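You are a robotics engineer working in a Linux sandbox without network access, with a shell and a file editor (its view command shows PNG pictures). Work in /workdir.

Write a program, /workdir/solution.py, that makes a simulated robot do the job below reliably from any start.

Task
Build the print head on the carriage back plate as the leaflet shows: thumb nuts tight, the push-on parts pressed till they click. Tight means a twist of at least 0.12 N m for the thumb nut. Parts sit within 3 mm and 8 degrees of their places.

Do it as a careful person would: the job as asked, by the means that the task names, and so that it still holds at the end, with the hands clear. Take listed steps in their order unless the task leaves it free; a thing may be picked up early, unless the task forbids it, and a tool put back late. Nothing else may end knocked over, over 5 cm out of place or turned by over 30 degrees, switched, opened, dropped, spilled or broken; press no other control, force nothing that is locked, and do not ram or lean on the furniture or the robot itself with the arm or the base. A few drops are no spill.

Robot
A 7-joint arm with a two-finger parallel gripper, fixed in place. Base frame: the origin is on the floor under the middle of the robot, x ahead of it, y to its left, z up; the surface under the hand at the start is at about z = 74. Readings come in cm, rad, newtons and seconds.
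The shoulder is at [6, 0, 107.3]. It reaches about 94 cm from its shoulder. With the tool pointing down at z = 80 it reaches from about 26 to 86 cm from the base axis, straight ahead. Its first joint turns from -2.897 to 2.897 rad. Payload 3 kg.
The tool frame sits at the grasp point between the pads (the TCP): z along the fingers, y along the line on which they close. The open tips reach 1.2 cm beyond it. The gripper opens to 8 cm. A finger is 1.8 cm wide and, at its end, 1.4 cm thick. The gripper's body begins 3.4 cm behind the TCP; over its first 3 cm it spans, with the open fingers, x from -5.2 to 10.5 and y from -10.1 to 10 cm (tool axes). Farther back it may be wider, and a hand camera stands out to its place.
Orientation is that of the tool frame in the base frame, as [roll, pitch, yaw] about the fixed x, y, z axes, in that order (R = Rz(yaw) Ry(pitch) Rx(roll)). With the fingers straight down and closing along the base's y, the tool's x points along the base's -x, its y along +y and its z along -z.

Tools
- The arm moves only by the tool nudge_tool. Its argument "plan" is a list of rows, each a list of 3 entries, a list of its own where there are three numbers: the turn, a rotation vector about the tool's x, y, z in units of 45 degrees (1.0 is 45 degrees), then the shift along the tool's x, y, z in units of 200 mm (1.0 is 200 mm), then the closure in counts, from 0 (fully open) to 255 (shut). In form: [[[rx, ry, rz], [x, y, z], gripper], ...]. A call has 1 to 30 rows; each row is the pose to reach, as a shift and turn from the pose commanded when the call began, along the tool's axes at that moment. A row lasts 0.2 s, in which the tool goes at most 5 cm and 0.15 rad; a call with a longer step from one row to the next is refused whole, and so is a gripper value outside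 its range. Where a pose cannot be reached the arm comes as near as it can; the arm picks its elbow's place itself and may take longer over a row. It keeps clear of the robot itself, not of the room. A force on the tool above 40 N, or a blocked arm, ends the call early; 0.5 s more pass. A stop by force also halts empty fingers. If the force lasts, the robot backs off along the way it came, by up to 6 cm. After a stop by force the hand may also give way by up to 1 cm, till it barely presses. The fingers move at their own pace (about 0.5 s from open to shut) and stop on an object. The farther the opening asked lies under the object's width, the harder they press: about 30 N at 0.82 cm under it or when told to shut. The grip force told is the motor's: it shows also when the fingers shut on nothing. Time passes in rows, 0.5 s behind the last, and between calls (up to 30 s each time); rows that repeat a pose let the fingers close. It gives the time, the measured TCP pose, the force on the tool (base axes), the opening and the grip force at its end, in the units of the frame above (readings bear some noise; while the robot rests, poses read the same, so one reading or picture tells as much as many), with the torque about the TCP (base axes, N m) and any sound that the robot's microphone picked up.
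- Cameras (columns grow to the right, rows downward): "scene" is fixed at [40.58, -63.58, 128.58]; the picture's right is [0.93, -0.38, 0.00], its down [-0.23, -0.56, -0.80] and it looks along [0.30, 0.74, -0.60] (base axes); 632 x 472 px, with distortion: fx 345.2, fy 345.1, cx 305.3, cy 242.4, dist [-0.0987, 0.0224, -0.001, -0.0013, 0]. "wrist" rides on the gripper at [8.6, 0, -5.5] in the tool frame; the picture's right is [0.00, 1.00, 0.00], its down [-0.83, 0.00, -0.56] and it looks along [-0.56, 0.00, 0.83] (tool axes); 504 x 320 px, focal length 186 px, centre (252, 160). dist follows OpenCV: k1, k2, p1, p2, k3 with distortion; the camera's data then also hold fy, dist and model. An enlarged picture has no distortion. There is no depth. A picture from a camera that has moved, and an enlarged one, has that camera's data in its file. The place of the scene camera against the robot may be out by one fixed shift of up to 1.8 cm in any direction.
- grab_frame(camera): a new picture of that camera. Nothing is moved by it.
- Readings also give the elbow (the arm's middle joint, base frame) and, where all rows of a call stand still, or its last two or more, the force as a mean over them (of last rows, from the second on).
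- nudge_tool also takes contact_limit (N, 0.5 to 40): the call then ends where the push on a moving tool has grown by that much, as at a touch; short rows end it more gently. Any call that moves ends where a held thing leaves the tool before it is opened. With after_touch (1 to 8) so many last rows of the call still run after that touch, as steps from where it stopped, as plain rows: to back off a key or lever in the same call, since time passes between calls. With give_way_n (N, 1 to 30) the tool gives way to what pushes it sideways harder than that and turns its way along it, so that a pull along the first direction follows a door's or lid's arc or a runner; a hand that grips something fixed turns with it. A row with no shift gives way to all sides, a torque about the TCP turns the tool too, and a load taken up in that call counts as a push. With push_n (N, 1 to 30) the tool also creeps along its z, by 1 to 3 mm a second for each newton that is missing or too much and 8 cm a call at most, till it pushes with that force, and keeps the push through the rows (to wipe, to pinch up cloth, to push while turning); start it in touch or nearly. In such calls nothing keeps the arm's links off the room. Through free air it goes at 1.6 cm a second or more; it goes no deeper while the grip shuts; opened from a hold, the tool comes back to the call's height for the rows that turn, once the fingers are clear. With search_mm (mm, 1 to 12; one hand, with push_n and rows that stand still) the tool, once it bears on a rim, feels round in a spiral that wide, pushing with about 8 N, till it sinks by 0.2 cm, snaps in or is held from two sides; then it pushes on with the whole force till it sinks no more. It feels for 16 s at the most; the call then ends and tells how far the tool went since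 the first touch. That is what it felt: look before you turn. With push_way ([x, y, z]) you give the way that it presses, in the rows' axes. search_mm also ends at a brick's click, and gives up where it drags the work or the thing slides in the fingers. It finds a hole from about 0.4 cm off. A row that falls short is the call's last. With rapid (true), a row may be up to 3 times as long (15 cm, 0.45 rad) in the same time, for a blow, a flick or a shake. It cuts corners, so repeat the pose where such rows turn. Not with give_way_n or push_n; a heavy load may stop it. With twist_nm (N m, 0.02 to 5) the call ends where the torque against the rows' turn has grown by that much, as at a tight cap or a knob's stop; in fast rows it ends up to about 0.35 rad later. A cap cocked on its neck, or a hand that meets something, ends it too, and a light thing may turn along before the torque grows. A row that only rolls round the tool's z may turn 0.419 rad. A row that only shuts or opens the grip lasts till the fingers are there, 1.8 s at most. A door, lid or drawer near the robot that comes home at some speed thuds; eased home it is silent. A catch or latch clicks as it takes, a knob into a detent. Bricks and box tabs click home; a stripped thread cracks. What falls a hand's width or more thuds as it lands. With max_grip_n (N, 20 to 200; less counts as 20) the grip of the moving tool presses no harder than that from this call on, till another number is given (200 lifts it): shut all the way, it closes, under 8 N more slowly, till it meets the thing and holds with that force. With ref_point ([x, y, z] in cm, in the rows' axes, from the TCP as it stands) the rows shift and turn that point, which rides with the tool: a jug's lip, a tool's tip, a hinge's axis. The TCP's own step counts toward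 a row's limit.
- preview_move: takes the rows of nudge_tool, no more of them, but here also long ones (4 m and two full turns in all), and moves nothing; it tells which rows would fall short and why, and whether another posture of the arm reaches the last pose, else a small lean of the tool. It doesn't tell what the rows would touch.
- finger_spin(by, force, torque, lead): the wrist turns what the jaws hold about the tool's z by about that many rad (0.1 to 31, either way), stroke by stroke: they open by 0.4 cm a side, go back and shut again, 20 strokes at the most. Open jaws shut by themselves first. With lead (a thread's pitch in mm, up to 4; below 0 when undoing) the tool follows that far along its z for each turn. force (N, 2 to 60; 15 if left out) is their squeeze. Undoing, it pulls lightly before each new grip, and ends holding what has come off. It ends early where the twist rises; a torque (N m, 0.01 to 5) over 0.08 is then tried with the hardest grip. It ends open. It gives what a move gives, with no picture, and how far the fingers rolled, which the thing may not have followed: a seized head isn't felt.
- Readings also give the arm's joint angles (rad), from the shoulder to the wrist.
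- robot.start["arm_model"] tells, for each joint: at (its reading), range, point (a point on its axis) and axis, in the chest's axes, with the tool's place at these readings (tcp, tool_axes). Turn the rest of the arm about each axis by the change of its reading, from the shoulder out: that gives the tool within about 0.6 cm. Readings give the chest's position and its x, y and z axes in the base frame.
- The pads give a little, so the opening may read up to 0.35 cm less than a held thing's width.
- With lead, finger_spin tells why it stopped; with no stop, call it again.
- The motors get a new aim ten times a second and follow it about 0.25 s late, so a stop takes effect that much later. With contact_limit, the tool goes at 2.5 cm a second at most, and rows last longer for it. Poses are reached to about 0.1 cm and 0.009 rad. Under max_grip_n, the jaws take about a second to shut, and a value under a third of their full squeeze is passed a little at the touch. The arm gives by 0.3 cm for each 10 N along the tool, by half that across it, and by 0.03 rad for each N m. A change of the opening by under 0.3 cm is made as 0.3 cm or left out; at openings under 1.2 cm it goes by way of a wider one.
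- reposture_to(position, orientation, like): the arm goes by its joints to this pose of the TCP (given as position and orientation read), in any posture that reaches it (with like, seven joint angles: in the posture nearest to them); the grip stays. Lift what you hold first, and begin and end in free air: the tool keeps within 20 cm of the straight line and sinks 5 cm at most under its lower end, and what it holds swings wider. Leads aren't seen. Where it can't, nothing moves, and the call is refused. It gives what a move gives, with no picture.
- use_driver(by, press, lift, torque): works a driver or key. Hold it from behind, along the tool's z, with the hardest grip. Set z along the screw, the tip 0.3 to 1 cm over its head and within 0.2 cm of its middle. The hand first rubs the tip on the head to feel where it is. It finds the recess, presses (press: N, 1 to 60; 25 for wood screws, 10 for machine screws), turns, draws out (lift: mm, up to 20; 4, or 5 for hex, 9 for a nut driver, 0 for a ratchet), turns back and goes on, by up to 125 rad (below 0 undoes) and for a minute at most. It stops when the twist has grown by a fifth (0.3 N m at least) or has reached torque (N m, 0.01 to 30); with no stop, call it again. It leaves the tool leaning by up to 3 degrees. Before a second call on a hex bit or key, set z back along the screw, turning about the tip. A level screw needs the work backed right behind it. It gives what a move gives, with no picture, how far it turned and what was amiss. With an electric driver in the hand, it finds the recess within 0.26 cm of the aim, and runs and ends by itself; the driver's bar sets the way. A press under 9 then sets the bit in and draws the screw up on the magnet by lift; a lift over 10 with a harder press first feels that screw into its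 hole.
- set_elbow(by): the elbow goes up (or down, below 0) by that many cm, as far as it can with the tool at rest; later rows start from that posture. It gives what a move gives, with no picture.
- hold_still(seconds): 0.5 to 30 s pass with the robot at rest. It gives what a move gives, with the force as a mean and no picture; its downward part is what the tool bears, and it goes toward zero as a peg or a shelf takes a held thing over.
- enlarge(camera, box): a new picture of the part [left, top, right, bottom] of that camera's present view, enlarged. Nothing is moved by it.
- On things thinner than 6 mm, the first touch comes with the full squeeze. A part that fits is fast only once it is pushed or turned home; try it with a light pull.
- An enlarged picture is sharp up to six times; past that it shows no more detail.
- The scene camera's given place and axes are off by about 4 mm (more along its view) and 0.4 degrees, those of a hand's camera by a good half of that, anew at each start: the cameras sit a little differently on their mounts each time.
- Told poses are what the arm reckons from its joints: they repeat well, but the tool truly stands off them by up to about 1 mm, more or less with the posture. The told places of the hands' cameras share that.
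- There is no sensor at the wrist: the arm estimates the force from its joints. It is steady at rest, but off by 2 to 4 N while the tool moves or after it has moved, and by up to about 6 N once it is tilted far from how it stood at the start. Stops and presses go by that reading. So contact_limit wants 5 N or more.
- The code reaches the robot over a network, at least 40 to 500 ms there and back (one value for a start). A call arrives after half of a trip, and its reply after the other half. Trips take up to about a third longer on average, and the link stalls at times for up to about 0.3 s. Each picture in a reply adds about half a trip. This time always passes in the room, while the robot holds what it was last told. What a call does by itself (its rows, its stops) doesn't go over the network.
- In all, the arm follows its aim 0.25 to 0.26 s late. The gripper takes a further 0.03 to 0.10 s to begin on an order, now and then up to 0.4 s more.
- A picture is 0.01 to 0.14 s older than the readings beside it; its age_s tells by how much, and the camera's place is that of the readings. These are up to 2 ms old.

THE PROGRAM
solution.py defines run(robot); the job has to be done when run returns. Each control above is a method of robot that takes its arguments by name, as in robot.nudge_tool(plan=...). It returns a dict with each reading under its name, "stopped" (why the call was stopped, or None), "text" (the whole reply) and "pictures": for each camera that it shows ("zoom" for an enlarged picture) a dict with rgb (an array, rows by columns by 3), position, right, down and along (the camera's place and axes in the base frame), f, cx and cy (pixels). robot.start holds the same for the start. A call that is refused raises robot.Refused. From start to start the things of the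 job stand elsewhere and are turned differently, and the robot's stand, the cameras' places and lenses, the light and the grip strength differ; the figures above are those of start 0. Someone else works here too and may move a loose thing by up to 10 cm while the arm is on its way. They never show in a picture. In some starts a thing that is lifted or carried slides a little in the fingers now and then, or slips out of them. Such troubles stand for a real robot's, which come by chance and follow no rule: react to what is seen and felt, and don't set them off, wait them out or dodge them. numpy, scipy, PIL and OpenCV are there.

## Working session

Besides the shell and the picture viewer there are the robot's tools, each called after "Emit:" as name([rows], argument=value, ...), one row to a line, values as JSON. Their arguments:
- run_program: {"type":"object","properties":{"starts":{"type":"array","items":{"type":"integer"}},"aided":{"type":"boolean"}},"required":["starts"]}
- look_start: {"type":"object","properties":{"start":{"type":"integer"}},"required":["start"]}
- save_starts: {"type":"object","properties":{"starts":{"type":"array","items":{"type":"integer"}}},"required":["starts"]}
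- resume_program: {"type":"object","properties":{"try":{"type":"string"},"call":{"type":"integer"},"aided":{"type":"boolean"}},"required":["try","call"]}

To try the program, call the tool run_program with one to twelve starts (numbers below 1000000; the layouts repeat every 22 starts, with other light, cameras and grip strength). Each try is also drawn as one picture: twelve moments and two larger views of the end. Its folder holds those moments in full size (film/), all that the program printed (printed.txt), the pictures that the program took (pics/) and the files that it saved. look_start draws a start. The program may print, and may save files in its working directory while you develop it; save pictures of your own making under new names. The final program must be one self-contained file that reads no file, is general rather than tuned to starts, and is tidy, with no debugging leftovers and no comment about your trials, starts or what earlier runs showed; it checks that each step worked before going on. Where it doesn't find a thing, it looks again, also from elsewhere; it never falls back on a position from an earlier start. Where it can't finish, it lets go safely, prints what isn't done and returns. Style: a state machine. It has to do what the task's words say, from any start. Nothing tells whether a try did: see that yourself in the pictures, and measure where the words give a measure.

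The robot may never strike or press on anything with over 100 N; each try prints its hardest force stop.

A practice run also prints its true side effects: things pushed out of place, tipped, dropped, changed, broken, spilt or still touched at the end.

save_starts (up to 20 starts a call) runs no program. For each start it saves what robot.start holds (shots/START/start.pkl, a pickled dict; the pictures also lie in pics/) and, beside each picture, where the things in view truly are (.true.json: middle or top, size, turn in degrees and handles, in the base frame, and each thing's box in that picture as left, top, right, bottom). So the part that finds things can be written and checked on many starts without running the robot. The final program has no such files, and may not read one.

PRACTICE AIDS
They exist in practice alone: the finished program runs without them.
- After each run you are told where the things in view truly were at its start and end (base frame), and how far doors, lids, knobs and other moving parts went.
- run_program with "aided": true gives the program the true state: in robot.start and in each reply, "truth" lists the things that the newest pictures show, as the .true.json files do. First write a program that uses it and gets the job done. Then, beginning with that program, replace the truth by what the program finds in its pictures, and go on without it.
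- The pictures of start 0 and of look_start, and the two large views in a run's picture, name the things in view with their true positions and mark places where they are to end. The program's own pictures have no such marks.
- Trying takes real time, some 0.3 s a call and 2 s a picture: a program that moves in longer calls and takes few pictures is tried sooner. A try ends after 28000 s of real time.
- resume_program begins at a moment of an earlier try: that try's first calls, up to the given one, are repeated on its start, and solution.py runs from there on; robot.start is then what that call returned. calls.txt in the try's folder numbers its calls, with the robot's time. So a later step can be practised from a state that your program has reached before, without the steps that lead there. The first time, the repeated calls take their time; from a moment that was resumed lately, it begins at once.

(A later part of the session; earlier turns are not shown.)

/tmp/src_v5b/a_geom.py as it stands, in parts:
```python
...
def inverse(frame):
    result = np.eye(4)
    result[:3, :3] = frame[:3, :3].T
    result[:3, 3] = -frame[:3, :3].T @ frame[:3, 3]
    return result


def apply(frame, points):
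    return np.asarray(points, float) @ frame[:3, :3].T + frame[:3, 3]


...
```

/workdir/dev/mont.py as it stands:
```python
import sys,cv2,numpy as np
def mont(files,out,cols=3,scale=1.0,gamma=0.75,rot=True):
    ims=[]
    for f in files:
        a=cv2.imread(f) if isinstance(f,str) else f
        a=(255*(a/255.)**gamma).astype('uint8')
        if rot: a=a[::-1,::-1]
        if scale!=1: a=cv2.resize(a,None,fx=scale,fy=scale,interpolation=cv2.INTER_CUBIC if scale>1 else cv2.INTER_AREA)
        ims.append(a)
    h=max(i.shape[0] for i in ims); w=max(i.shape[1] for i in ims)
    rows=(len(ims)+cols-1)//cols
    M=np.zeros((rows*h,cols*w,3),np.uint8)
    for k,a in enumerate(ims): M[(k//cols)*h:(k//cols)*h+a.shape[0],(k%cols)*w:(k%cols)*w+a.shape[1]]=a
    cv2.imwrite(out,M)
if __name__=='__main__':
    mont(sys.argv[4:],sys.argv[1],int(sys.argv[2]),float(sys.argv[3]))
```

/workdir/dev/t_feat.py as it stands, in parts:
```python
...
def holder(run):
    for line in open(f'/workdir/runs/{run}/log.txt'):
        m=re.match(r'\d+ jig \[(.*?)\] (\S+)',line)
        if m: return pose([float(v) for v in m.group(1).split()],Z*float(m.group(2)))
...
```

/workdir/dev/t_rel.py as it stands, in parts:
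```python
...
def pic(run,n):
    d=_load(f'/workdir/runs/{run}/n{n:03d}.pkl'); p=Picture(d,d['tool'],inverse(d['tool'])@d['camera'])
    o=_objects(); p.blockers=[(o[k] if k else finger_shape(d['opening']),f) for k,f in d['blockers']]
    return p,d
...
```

View /tmp/m.png

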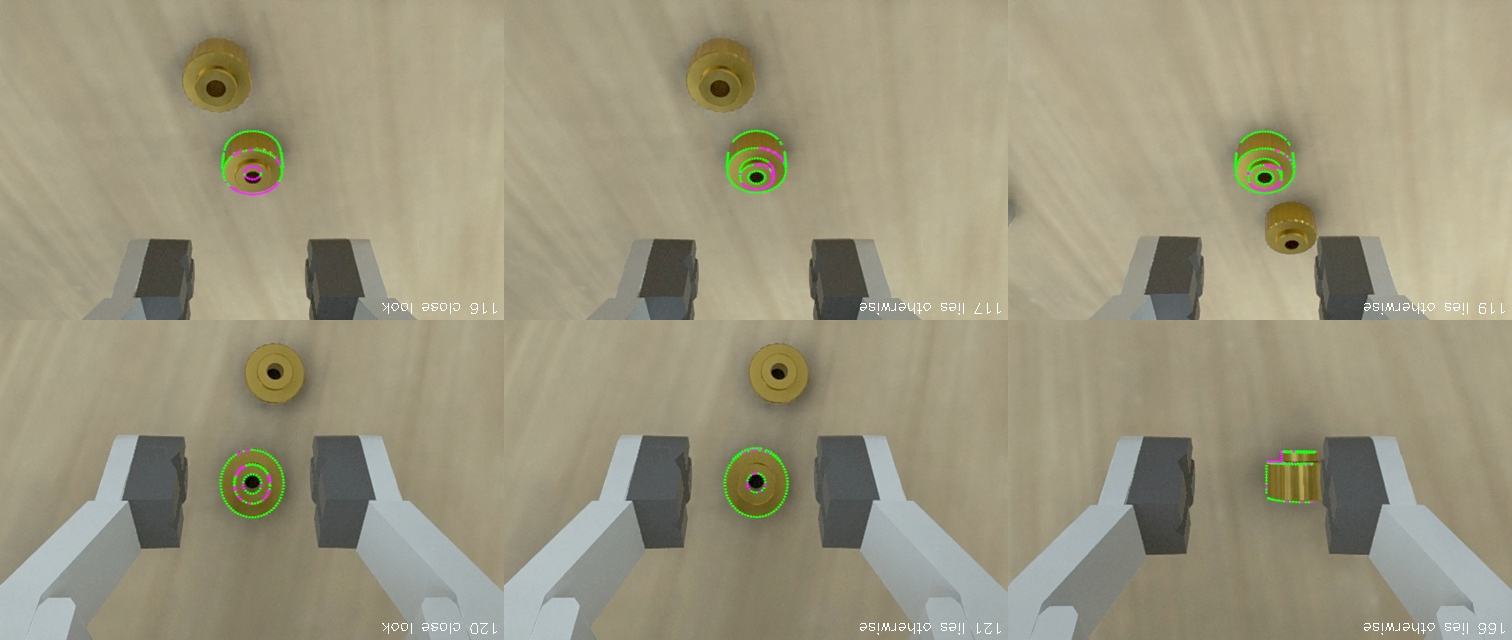

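```bash
cd /workdir; for s in 13; do echo "== $s"; grep -E "LOST|back off|gone|examine|likely|no room|lies otherwise|survey|drag|approach.*(right|shift)" runs/025_start$s/log.txt | cut -c1-170 | head -90; done
```

```text
== 13
44 survey 20 missing [] early []
58 LOST spacer [64.06 21.16 81.45] rel [-4.64 3.52 7.39] from [46.88 2.53 75.42]  injected drop
72 likely spacer [57.00 31.50 75.20 56.40 24.60 74.30 65.40 24.60 74.60 51.60 31.20 74.90 67.20 13.80 83.30]
83 examine spacer [56.96 31.51 75.20] 0.65 0.46 [57.17 31.93 74.75] [-.58 -.58 -.57] 73.99 #18 #19 #20
83 approach spacer [57.17 31.93 74.75] shift [-.58 -.58 -.57] 0.88 0.49 0 1.40
100 likely spacer [62.80 36.60 74.60 56.80 31.50 74.90 51.40 31.20 74.60 56.50 24.90 74.90 62.80 25.20 77.00]
111 examine spacer [62.77 36.63 74.60] 0.60 0.46 [62.80 36.72 74.75] [-.31 -.60 -.74] 74.00 #25 #26 #27
111 approach spacer [62.80 36.72 74.75] shift [-.31 -.60 -.74] 0.79 -0.63 0 1.40
121 back off 2.12 [-.01 -.06 .43 .002 -.003 .003]  row 6: touch
132 likely spacer [62.70 36.50 75.20 57.00 31.70 75.20 60.00 26.60 78.50 65.40 24.80 74.30 61.80 25.40 75.80]
144 examine spacer [62.75 36.50 75.20] 0.65 0.48 [63.00 36.90 74.74] [-.52 -.63 -.57] 73.99 #32 #33 #34
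144 approach spacer [63.00 36.90 74.74] shift [-.52 -.63 -.57] 0.91 0.49 0 1.40
161 likely spacer [62.60 36.50 75.20 56.90 31.70 75.20 62.30 25.70 77.00 65.60 24.80 74.30 51.50 31.40 74.30]
172 examine spacer [62.60 36.50 75.20] 0.56 0.45 [62.81 36.57 74.80] [-.31 -.23 -.92] 74.13 #39 #40 #41
187 examine spacer [56.90 31.70 75.20] 0.60 0.45 [57.00 31.78 74.77] [-.08 -.62 -.78] 74.03 #42 #43 #44
202 examine spacer [62.30 25.70 77.00] 0.29 0.90 [63.04 25.17 76.26] [.61 -.71 -.34] 75.55 #45 #46 #47
236 LOST spacer [63.96 11.83 81.39] rel [4.69 3.44 7.33] from [47.33 22.86 75.42]  injected drop
250 likely spacer [71.70 12.10 74.90 60.90 1.60 74.60 56.40 8.20 74.30 65.40 24.40 74.60 65.70 8.20 74.30]
262 examine spacer [71.68 12.07 74.90] 0.70 0.46 [72.02 12.26 74.58] [.34 -.38 -.86] 73.87 #61 #62 #63
262 approach spacer [72.02 12.26 74.58] shift [.34 -.38 -.86] 0.52 -0.49 0 1.00
273 back off 2.12 [.13 -.00 .53 .002 -.011 -.001]  row 6: touch
284 likely spacer [71.90 12.10 74.90 60.50 15.70 75.50 65.60 24.70 74.30 65.60 8.20 74.30 82.70 19.00 74.90]
296 examine spacer [71.92 12.13 74.90] 0.61 0.37 [72.12 12.25 74.59] [.30 -.38 -.87] 73.88 #68 #69 #70
296 approach spacer [72.12 12.25 74.59] shift [.30 -.38 -.87] 0.52 -0.49 0 1.40
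306 back off 2.08 [.13 -.02 .59 .006 -.001 -.001]  row 6: touch
317 likely spacer [71.80 12.50 74.90 60.70 15.50 76.10 64.00 11.90 78.20 65.50 24.50 74.60 82.60 18.80 75.20]
329 examine spacer [71.76 12.51 74.90] 0.65 0.51 [72.12 12.76 74.69] [.75 .29 -.59] 73.93 #75 #76 #77
329 approach spacer [72.12 12.76 74.69] shift [.75 .29 -.59] 0.73 0.49 0 1.00
342 back off 2.10 [.20 .12 .59 -.004 -.009 -.001]  
352 likely spacer [71.50 12.00 74.90 60.40 15.60 75.80 82.60 19.20 74.90 65.50 8.40 74.30 65.50 24.60 74.30]
364 examine spacer [71.54 12.02 74.90] 0.61 0.42 [71.90 12.23 74.53] [-.11 -.37 -.92] 73.85 #82 #83 #84
364 approach spacer [71.90 12.23 74.53] shift [-.11 -.37 -.92] 3.40 0.38 0 1.40
385 likely spacer [71.50 12.10 75.20 60.70 15.40 76.10 65.50 8.20 74.30 65.50 24.70 74.30 82.60 18.70 74.90]
397 examine spacer [71.50 12.13 75.20] 0.62 0.37 [71.64 12.13 74.84] [-.33 -.23 -.92] 74.17 #89 #90 #91
397 approach spacer [71.64 12.13 74.84] shift [-.33 -.23 -.92] 0.26 -0.63 0 1.40
411 back off 2.10 [.20 -.03 .41 -.004 -.009 .000]  
422 likely spacer [71.20 13.00 74.90 60.40 15.70 75.50 65.50 8.20 74.30 65.50 24.70 74.30 82.60 4.00 74.60]
433 examine spacer [71.24 12.97 74.90] 0.59 0.47 [71.29 12.90 74.85] [.36 .12 -.92] 74.17 #96 #97 #98
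448 examine spacer [60.44 15.67 75.50] 0.80 0.59 [60.58 15.52 75.58] [.01 .00 -1.00] 75.08 #99 #100 #101
448 approach spacer [60.58 15.52 75.58] shift [.01 .00 -1.00] 1.31 0.00 0 1.00
456 back off 2.10 [.12 .09 .87 .004 .001 -.002]  row 6: touch
467 likely spacer [71.30 12.90 74.90 60.80 1.80 75.20 56.30 8.10 74.30 56.30 24.60 74.30 65.30 24.30 74.60]
478 examine spacer [71.31 12.95 74.90] 0.64 0.51 [71.52 13.27 74.69] [-.41 .70 -.59] 73.94 #106 #107 #108
478 approach spacer [71.52 13.27 74.69] shift [-.41 .70 -.59] 0.83 0.38 0 0.40
494 likely spacer [71.10 12.90 75.20 60.60 15.60 76.10 65.70 13.80 74.60 65.70 15.30 74.60 58.50 16.50 76.10]
506 examine spacer [71.12 12.87 75.20] 0.58 0.51 [71.56 13.21 74.69] [-.69 -.43 -.59] 73.94 #113 #114 #115
520 examine spacer [60.62 15.57 76.10] 0.88 0.59 [60.61 15.54 75.53] [-.00 -.03 -1.00] 75.01 #116 #117 #118
520 approach spacer [60.61 15.54 75.53] shift [-.00 -.03 -1.00] 1.83 0.00 0 1.40
528 back off 2.06 [.06 .04 .85 .003 .001 .000]  row 6: touch
540 likely spacer [71.30 12.70 74.90 60.80 1.60 74.90 56.30 8.20 74.30 65.30 24.40 74.60 56.30 24.70 74.30]
551 examine spacer [71.31 12.75 74.90] 0.65 0.51 [71.63 13.14 74.74] [.18 .81 -.55] 73.99 #123 #124 #125
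551 approach spacer [71.63 13.14 74.74] shift [.18 .81 -.55] 0.49 0.38 0 1.00
569 likely spacer [71.20 13.00 74.90 60.70 15.40 76.10 82.60 19.00 75.20 65.50 8.20 74.30 65.80 24.40 74.60]
581 examine spacer [71.23 13.04 74.90] 0.61 0.38 [71.30 12.96 74.99] [.04 .58 -.81] 74.25 #130 #131 #132
581 approach spacer [71.30 12.96 74.99] shift [.04 .58 -.81] 0.26 -0.63 0 1.40
594 back off 2.10 [.07 -.07 .29 .000 -.001 -.003]  
605 likely spacer [71.00 13.70 74.90 60.50 15.50 75.80 58.40 16.70 76.10 65.60 8.30 74.30 65.60 24.50 74.60]
617 examine spacer [71.04 13.75 74.90] 0.61 0.43 [71.31 13.70 74.76] [-.30 .60 -.74] 74.02 #137 #138 #139
617 approach spacer [71.31 13.70 74.76] shift [-.30 .60 -.74] 0.26 -0.63 0 0.20
631 back off 2.10 [.01 -.01 .29 -.004 .001 .001]  
642 likely spacer [71.10 14.20 74.90 60.60 15.70 75.80 58.20 16.60 75.80 82.80 19.00 74.60 65.40 8.20 74.30]
654 examine spacer [71.13 14.17 74.90] 0.65 0.50 [71.43 14.45 74.75] [-.43 -.70 -.56] 74.00 #144 #145 #146
654 approach spacer [71.43 14.45 74.75] shift [-.43 -.70 -.56] 0.67 0.28 0 0.60
667 back off 2.10 [.15 .05 .59 -.002 .000 .000]  
677 likely spacer [70.60 14.20 74.90 60.70 15.70 75.80 65.80 15.70 74.60 65.80 14.50 74.60 65.80 17.50 74.60]
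689 examine spacer [70.60 14.22 74.90] 0.56 0.51 [70.73 14.43 74.79] [-.62 -.48 -.62] 74.04 #151 #152 #153
703 examine spacer [60.70 15.72 75.80] 0.82 0.61 [60.56 15.57 75.58] [.00 .01 -1.00] 75.07 #154 #155 #156
703 approach spacer [60.56 15.57 75.58] shift [.00 .01 -1.00] 2.09 0.00 0 1.40
742 approach spacer [42.61 36.68 74.50] right [-.00 -.00 -1.00] 1.57 -0.87 0 1.40
762 approach spacer [43.38 36.09 74.59] right [-.83 .55 .00] -0.52 -0.87 0 0.60
766 lies otherwise 0.83 [.92 -.45 .01 -.655 -1.32 -2.75] #167
766 approach spacer [43.31 36.19 74.60] shift [-.00 1.00 -.00] 2.69 0.00 0 1.40
787 approach spacer [42.48 36.48 74.60] right [-.00 1.00 -.00] 0.79 -0.87 0 1.40
833 likely spacer [70.50 14.00 75.20 58.50 16.40 76.40 65.70 8.30 74.30 65.70 24.20 74.60 82.50 4.10 74.90]
845 examine spacer [70.53 14.01 75.20] 0.61 0.49 [70.87 14.35 74.69] [-.45 -.67 -.58] 73.95 #180 #181 #182
845 approach spacer [70.87 14.35 74.69] shift [-.45 -.67 -.58] 0.61 0.28 0 0.60
858 back off 2.10 [.18 .05 .61 .002 -.005 -.004]  
868 likely spacer [70.30 13.80 74.90 58.30 16.80 75.80 65.80 15.00 74.60 65.80 12.90 74.60 82.60 17.10 75.20]
880 examine spacer [70.31 13.81 74.90] 0.62 0.49 [70.69 14.11 74.77] [-.44 .71 -.55] 74.02 #187 #188 #189
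880 approach spacer [70.69 14.11 74.77] shift [-.44 .71 -.55] 0.44 0.49 -0.17 0.60
893 back off 2.56 [.01 -.03 -.03 -.001 -.005 .001]  
904 likely spacer [70.30 13.80 74.90 58.30 16.80 75.80 82.60 17.10 75.20 65.50 8.40 74.30 82.60 18.60 74.90]
915 examine spacer [70.32 13.79 74.90] 0.60 0.47 [70.32 13.84 74.88] [-.18 -.31 -.93] 74.22 #194 #195 #196
930 examine spacer [58.32 16.79 75.80] 0.77 0.81 [58.11 16.69 75.57] [-.45 -.89 .03] 74.96 #197 #198 #199
930 approach spacer [58.11 16.69 75.57] shift [-.45 -.89 .03] 1.22 0.00 0 1.40
949 approach spacer [42.54 36.52 74.60] right [-.45 -.89 -.00] 2.35 -0.87 0 1.40
987 LOST spacer [58.03 10.93 81.46] rel [5.60 -2.48 7.40] from [43.21 36.36 75.42]  injected drop
997 approach spacer [46.92 15.79 74.60] shift [.00 1.00 -.00] 1.34 0.00 0 1.00
1017 approach spacer [42.55 36.50 74.60] right [.00 1.00 -.00] 2.36 -0.87 0 1.40
1076 LOST wheel [64.02 21.13 81.45] rel [-4.61 3.49 7.39] from [62.77 36.55 75.35]  injected drop
```

```bash
cd /workdir; for s in 11; do echo "== $s"; grep -E "LOST|back off|gone|examine|likely|no room|lies otherwise|survey|drag|approach.*(right|shift)" runs/025_start$s/log.txt | cut -c1-170 | head -50; done
```

```text
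== 11
39 survey 20 missing [] early []
59 LOST spacer [47.99 49.58 81.33] rel [-4.65 3.51 7.32] from [46.21 33.31 75.42]  injected drop
73 likely spacer [51.20 57.20 74.90 40.10 46.70 74.30 46.70 53.00 74.30 50.60 44.90 84.20 55.40 44.60 74.30]
84 examine spacer [51.18 57.22 74.90] 0.64 0.47 [51.21 57.50 74.63] [.02 -.66 -.75] 73.88 #22 #23 #24
84 approach spacer [51.21 57.50 74.63] shift [.02 -.66 -.75] 4.19 0.49 0 0.60
95 back off 1.88 [-.04 -.05 .43 .007 -.001 .001]  row 6: touch
111 likely spacer [51.20 57.60 75.20 46.70 53.40 74.30 58.40 65.40 75.20 43.40 50.10 74.30 52.70 47.10 74.90]
122 examine spacer [51.19 57.60 75.20] 0.64 0.55 [51.51 58.12 74.68] [-.75 .33 -.58] 73.93 #29 #30 #31
122 approach spacer [51.51 58.12 74.68] shift [-.75 .33 -.58] -2.11 -0.63 -0.17 0.20
144 likely spacer [51.40 57.70 75.20 46.60 53.20 74.30 44.20 50.80 74.30 59.20 64.60 75.20 53.50 70.60 74.60]
156 examine spacer [51.41 57.72 75.20] 0.61 0.54 [51.51 58.12 74.68] [-.74 -.33 -.58] 73.92 #36 #37 #38
156 approach spacer [51.51 58.12 74.68] shift [-.74 -.33 -.58] -2.13 -0.63 -0.17 0.00
176 likely spacer [51.40 57.70 75.20 46.60 53.20 74.30 48.10 49.60 78.20 51.70 48.10 75.20 44.20 50.80 74.30]
188 examine spacer [51.41 57.72 75.20] 0.59 0.53 [51.54 57.99 74.72] [-.20 -.70 -.68] 73.97 #43 #44 #45
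202 examine spacer [46.61 53.22 74.30] 0.38 0.99 [46.53 53.14 74.03] [.08 -.93 -.35] 73.31 #46 #47 #48
216 examine spacer [48.11 49.62 78.20] 0.37 0.82 [48.80 49.55 77.47] [-.77 -.55 .32] 76.76 #49 #50 #51
248 LOST spacer [54.45 42.99 81.35] rel [4.58 3.44 7.35] from [53.20 52.35 75.42]  injected drop
264 likely spacer [62.20 45.70 74.90 51.70 35.20 74.30 58.00 41.50 74.30 46.60 53.20 74.30 48.10 49.90 78.20]
275 examine spacer [62.19 45.66 74.90] 0.62 0.50 [62.35 45.90 74.60] [.47 -.14 .87] 73.89 #65 #66 #67
275 approach spacer [62.35 45.90 74.60] shift [.47 -.14 .87] 0.52 -0.63 0 1.40
286 back off 2.11 [.13 .12 .59 .002 -.002 .001]  row 6: touch
297 likely spacer [62.20 45.60 74.90 49.90 50.10 74.90 63.10 60.90 74.30 58.00 41.70 74.30 54.10 44.40 75.80]
308 examine spacer [62.24 45.63 74.90] 0.55 0.55 [62.21 45.82 74.72] [.25 .57 -.79] 73.98 #72 #73 #74
322 examine spacer [49.94 50.13 74.90] 0.51 0.89 [49.92 50.02 74.48] [-.23 -.96 -.17] 73.82 #75 #76 #77
331 examine spacer [63.14 60.93 74.30] 0.72 0.98 [63.98 61.35 73.42] [-.32 -.67 -.66] 72.67 #78 #79 #80
331 approach spacer [56.40 60.80 74.50] shift [.00 .00 1.00] 1.05 0.14 0 1.40
374 likely spacer [51.30 57.60 75.20 46.50 53.40 74.30 43.20 50.10 74.30 59.10 64.80 74.90 62.70 61.20 74.90]
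385 examine spacer [51.34 57.63 75.20] 0.60 0.49 [51.46 57.98 74.66] [.48 -.51 -.72] 73.91 #91 #92 #93
385 approach spacer [51.46 57.98 74.66] shift [.48 -.51 -.72] 4.19 0.49 0 1.00
407 likely spacer [51.40 57.90 74.90 46.60 53.40 74.30 43.90 50.70 74.30 59.50 64.50 74.90 54.10 70.20 74.60]
419 examine spacer [51.36 57.88 74.90] 0.63 0.49 [51.73 57.46 74.65] [-.61 .50 -.61] 73.89 #98 #99 #100
419 approach spacer [51.73 57.46 74.65] shift [-.61 .50 -.61] -0.48 0.14 0 0.20
442 likely spacer [51.30 57.70 75.20 46.50 53.50 74.30 43.50 50.50 74.30 59.40 64.30 75.20 52.80 46.90 74.90]
453 examine spacer [51.33 57.66 75.20] 0.59 0.51 [51.34 58.02 74.73] [.00 -.68 -.73] 73.98 #105 #106 #107
467 examine spacer [46.53 53.46 74.30] 0.58 0.99 [46.60 53.17 73.89] [-.43 .89 -.14] 73.23 #108 #109 #110
480 examine spacer [43.53 50.46 74.30] 0.36 1.00 [43.57 50.21 73.99] [-.98 -.17 .07] 73.37 #111 #112 #113
494 likely spacer [51.30 57.80 74.90 46.50 53.30 74.30 43.80 50.60 74.30 59.70 64.70 74.30 62.70 61.40 74.90]
505 examine spacer [51.29 57.78 74.90] 0.66 0.46 [51.45 57.96 74.66] [-.41 -.52 -.75] 73.92 #117 #118 #119
505 approach spacer [51.45 57.96 74.66] shift [-.41 -.52 -.75] 4.19 0.49 0 1.00
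517 back off 2.11 [.10 -.03 .23 .002 -.001 -.003]  
533 likely spacer [51.40 58.40 74.90 46.60 53.30 74.30 43.60 50.30 74.30 62.50 61.40 75.20 59.20 64.70 74.90]
544 examine spacer [51.44 58.41 74.90] 0.66 0.46 [51.43 58.60 74.63] [-.43 -.51 -.75] 73.89 #124 #125 #126
544 approach spacer [51.43 58.60 74.63] shift [-.43 -.51 -.75] 4.19 0.38 0 0.60
567 likely spacer [51.30 58.50 74.90 46.50 53.40 74.30 51.00 48.90 75.20 44.40 51.30 74.30 46.50 51.60 84.80]
579 examine spacer [51.33 58.50 74.90] 0.61 0.49 [51.27 58.52 74.58] [.08 -.45 -.89] 73.88 #131 #132 #133
579 approach spacer [51.27 58.52 74.58] shift [.08 -.45 -.89] 1.83 -0.49 0 1.00
588 back off 2.13 [.13 .13 .62 .006 -.002 -.000]  row 6: touch
600 likely spacer [51.10 58.50 74.90 46.60 53.40 74.30 51.10 48.60 74.90 44.50 51.00 74.30 45.10 51.00 75.50]
612 examine spacer [51.09 58.53 74.90] 0.64 0.50 [51.62 58.19 74.60] [.71 .35 -.61] 73.85 #138 #139 #140
612 approach spacer [51.62 58.19 74.60] shift [.71 .35 -.61] -3.53 -0.28 0 0.60
```

```bash
cd /workdir; r=runs/025_start13; q=runs/025_start11; python3 dev/mont.py /tmp/m.png 3 1 $r/n099.jpg $r/n100.jpg $r/n102.jpg $r/n197.jpg $q/n019.jpg $q/n020.jpg $q/n021.jpg $q/n049.jpg $q/n050.jpg; awk '$1>=445 && $1<=470' $r/log.txt | cut -c1-200; cat > /tmp/tr.py <<'E'
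import sys; a=sys.argv[1:]; sys.argv=sys.argv[:1]
exec(open('/workdir/dev/t_feat.py').read().split("def features")[0])
run=a[0]; H=inverse(holder(run))
for n in a[2:]:
    p,d=pic(run,int(n))
    print(n,[(t['centre'],apply(H,t['centre']).round(1).tolist()) for t in d['truth'] or () if a[1] in t['name']])
E
python3 /tmp/tr.py 025_start11 spacer 19 20 21 49 50 75 76 108 109
```

```text
448 examine spacer [60.44 15.67 75.50] 0.80 0.59 [60.58 15.52 75.58] [.01 .00 -1.00] 75.08 #99 #100 #101
448 approach spacer [60.58 15.52 75.58] shift [.01 .00 -1.00] 1.31 0.00 0 1.00
453 close look 0.94 [.03 -.07 -.01 -.000 -.000 .003] #102
456 back off 2.10 [.12 .09 .87 .004 .001 -.002]  row 6: touch
459 scan [60.61 15.45 75.57] [] [('guard', [84.0, 4.0], 0.57)] #103
462 scan [55.80 14.09 75.57] [] [] #104
467 scan [65.42 16.81 75.57] [] [] #105
467 likely spacer [71.30 12.90 74.90 60.80 1.80 75.20 56.30 8.10 74.30 56.30 24.60 74.30 65.30 24.30 74.60]
19 [([56.5, 60.8, 74.5], [-6.6, 17.4, 0.5]), ([39.4, 57.1, 74.5], [-16.0, 2.7, 0.5]), ([47.9, 43.2, 75.5], [-0.2, -1.1, 1.5]), ([53.2, 52.4, 74.5], [-3.0, 9.2, 0.5])]
20 [([56.5, 60.8, 74.5], [-6.6, 17.4, 0.5]), ([39.4, 57.1, 74.5], [-16.0, 2.7, 0.5]), ([47.9, 43.2, 75.5], [-0.2, -1.1, 1.5]), ([53.2, 52.4, 74.5], [-3.0, 9.2, 0.5])]
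21 [([56.5, 60.8, 74.5], [-6.6, 17.4, 0.5]), ([39.4, 57.1, 74.5], [-16.0, 2.7, 0.5]), ([47.9, 43.2, 75.5], [-0.2, -1.1, 1.5]), ([53.2, 52.4, 74.5], [-3.0, 9.2, 0.5])]
49 [([56.5, 60.8, 74.5], [-6.6, 17.4, 0.5]), ([39.4, 57.1, 74.5], [-16.0, 2.7, 0.5]), ([47.9, 43.2, 75.5], [-0.2, -1.1, 1.5]), ([53.2, 52.4, 74.5], [-3.0, 9.2, 0.5])]
50 [([56.5, 60.8, 74.5], [-6.6, 17.4, 0.5]), ([39.4, 57.1, 74.5], [-16.0, 2.7, 0.5]), ([47.9, 43.2, 75.5], [-0.2, -1.1, 1.5]), ([53.2, 52.4, 74.5], [-3.0, 9.2, 0.5])]
75 [([56.5, 60.8, 74.5], [-6.6, 17.4, 0.5]), ([48.0, 49.6, 75.5], [-4.7, 3.5, 1.5]), ([47.9, 43.2, 75.5], [-0.2, -1.1, 1.5]), ([54.2, 44.4, 75.5], [3.4, 4.3, 1.5])]
76 [([56.5, 60.8, 74.5], [-6.6, 17.4, 0.5]), ([48.0, 49.6, 75.5], [-4.7, 3.5, 1.5]), ([47.9, 43.2, 75.5], [-0.2, -1.1, 1.5]), ([54.2, 44.4, 75.5], [3.4, 4.3, 1.5])]
108 [([54.5, 43.1, 75.5], [4.5, 3.6, 1.5]), ([48.0, 49.6, 75.5], [-4.7, 3.5, 1.5]), ([47.9, 43.2, 75.5], [-0.2, -1.1, 1.5]), ([54.2, 44.4, 75.5], [3.4, 4.3, 1.5])]
109 [([54.5, 43.1, 75.5], [4.5, 3.6, 1.5]), ([48.0, 49.6, 75.5], [-4.7, 3.5, 1.5]), ([47.9, 43.2, 75.5], [-0.2, -1.1, 1.5]), ([54.2, 44.4, 75.5], [3.4, 4.3, 1.5])]
```

View /tmp/m.png

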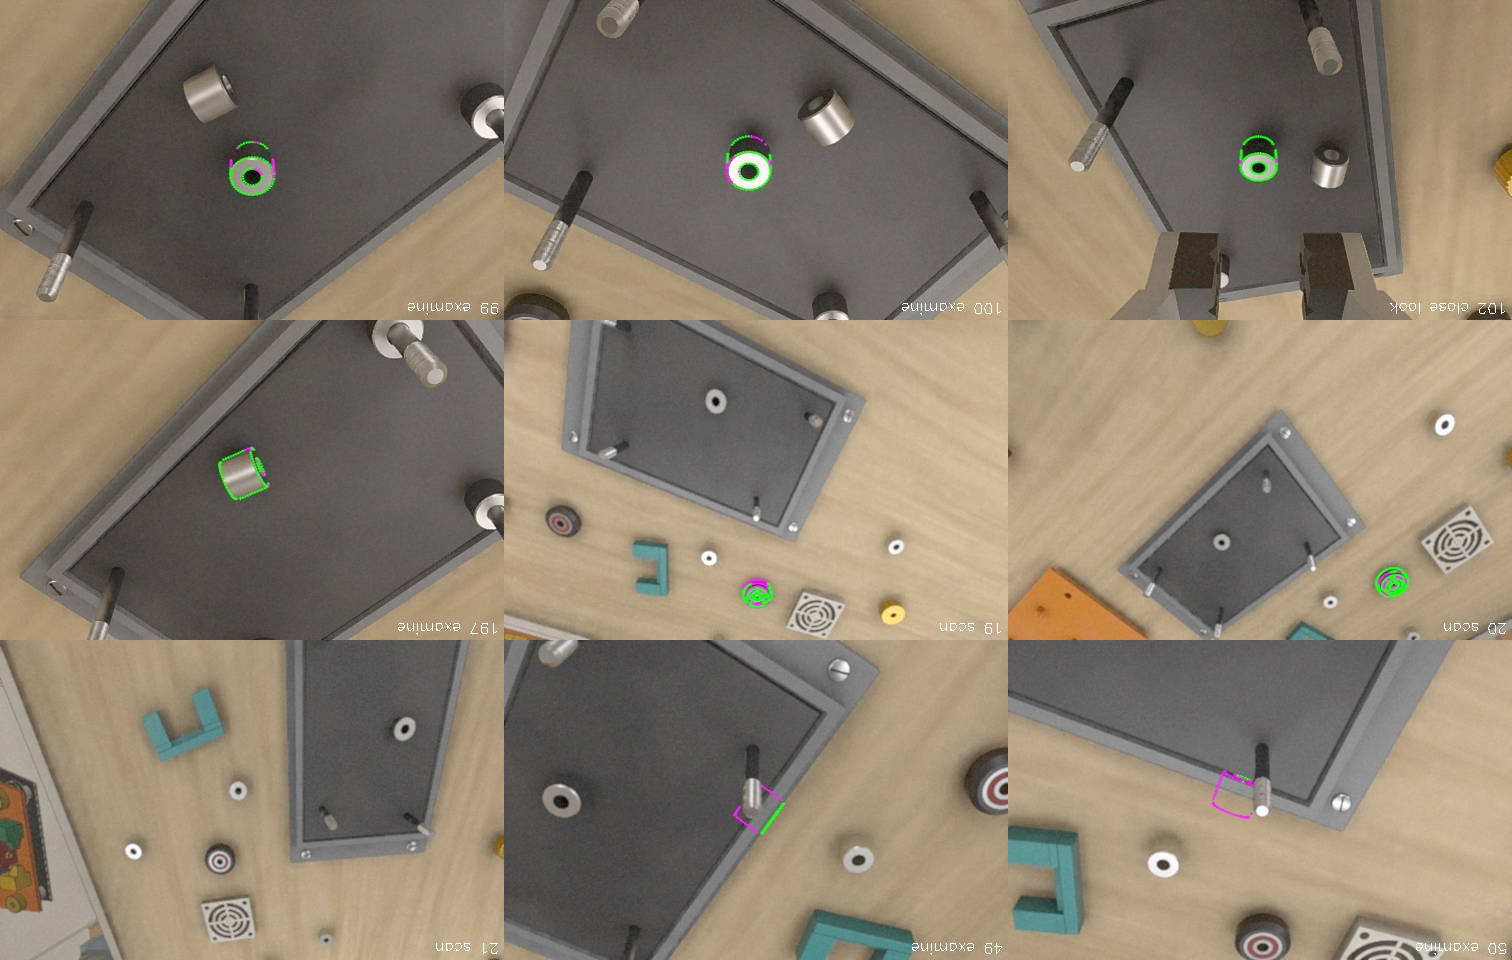

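```bash
cd /workdir; r=runs/025_start13; awk '$1>=1076' $r/log.txt | grep -E "LOST|back off|gone|examine|likely|no room|lies otherwise|survey|drag|approach.*(right|shift)" | cut -c1-200; tail -3 $r/log.txt | cut -c1-200; ls $r/n2[89]?.jpg $r/n3??.jpg | tail -8
```

```text
1076 LOST wheel [64.02 21.13 81.45] rel [-4.61 3.49 7.39] from [62.77 36.55 75.35]  injected drop
1132 LOST wheel [58.02 22.14 81.37] rel [-5.61 -2.52 7.31] from [51.52 31.19 75.35]  injected drop
1234 LOST thumb nut [64.03 11.83 81.39] rel [4.69 3.51 7.33] from [77.42 9.93 75.75]  injected drop
1287 approach thumb nut [67.66 11.34 74.65] shift [.00 .00 1.00] 3.14 0.28 0 0.60
1333 approach hot end [50.09 -14.46 75.08] shift [.00 -.00 1.00] 0.35 0.00 0 1.00
1365 approach clamp [42.64 24.83 74.47] shift [.00 1.00 .00] -4.46 0.00 0 1.40
1384 approach clamp [44.99 21.63 74.47] right [-.00 1.00 -.00] -4.21 -0.87 0 1.40
1426 LOST clamp [63.80 16.34 81.60] rel [.17 3.28 7.54] from [46.98 20.05 76.80]  injected drop
1440 likely clamp [55.00 18.40 78.80 58.00 19.60 79.10]
1452 examine clamp [54.96 18.36 78.80] 0.38 0.47 [55.57 18.34 78.73] [-.07 -1.00 .01] 78.09 #308 #309 #310
1468 examine clamp [57.96 19.56 79.10] 0.35 0.58 [59.02 18.72 77.86] [.76 .44 -.48] 75.34 #311 #312 #313
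1452 examine clamp [54.96 18.36 78.80] 0.38 0.47 [55.57 18.34 78.73] [-.07 -1.00 .01] 78.09 #308 #309 #310
1468 examine clamp [57.96 19.56 79.10] 0.35 0.58 [59.02 18.72 77.86] [.76 .44 -.48] 75.34 #311 #312 #313
-- call 900 real 1355
runs/025_start13/n306.jpg
runs/025_start13/n307.jpg
runs/025_start13/n308.jpg
runs/025_start13/n309.jpg
runs/025_start13/n310.jpg
runs/025_start13/n311.jpg
runs/025_start13/n312.jpg
runs/025_start13/n313.jpg
```

```bash
cd /workdir; r=runs/025_start13; awk '$1>=1426' $r/log.txt | cut -c1-200; python3 dev/mont.py /tmp/m.png 3 1 $r/n305.jpg $r/n306.jpg $r/n307.jpg $r/n308.jpg $r/n309.jpg $r/n310.jpg
```

```text
1426 LOST clamp [63.80 16.34 81.60] rel [.17 3.28 7.54] from [46.98 20.05 76.80]  injected drop
1428 base front plate 0.89 [53.00] [-.01 -.02 -.01 .000 .000 -.001] #301
1428 CHECK clamp 0.23 [208.00] [-.05 -.12 -.09 .009 -.001 .007] #302
1430 base front plate 0.81 [69.00] [-.03 .00 -.01 -.000 .000 -.002] #303
1430 CHECK clamp 0.29 [237.00] [-.09 -.08 .62 -.009 .008 -.007] #304
1432 scan [63.76 16.36 79.38] [] [('clamp', [55.0, 19.0], 0.53)] #305
1435 scan [58.95 15.00 79.38] [('clamp', [56.0, 19.4, 75.3], 0.74)] [('spacer', [82.0, 28.0], 0.81)] #306
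1440 scan [68.57 17.73 79.38] [] [] #307
1440 likely clamp [55.00 18.40 78.80 58.00 19.60 79.10]
1452 examine clamp [54.96 18.36 78.80] 0.38 0.47 [55.57 18.34 78.73] [-.07 -1.00 .01] 78.09 #308 #309 #310
1468 examine clamp [57.96 19.56 79.10] 0.35 0.58 [59.02 18.72 77.86] [.76 .44 -.48] 75.34 #311 #312 #313
```

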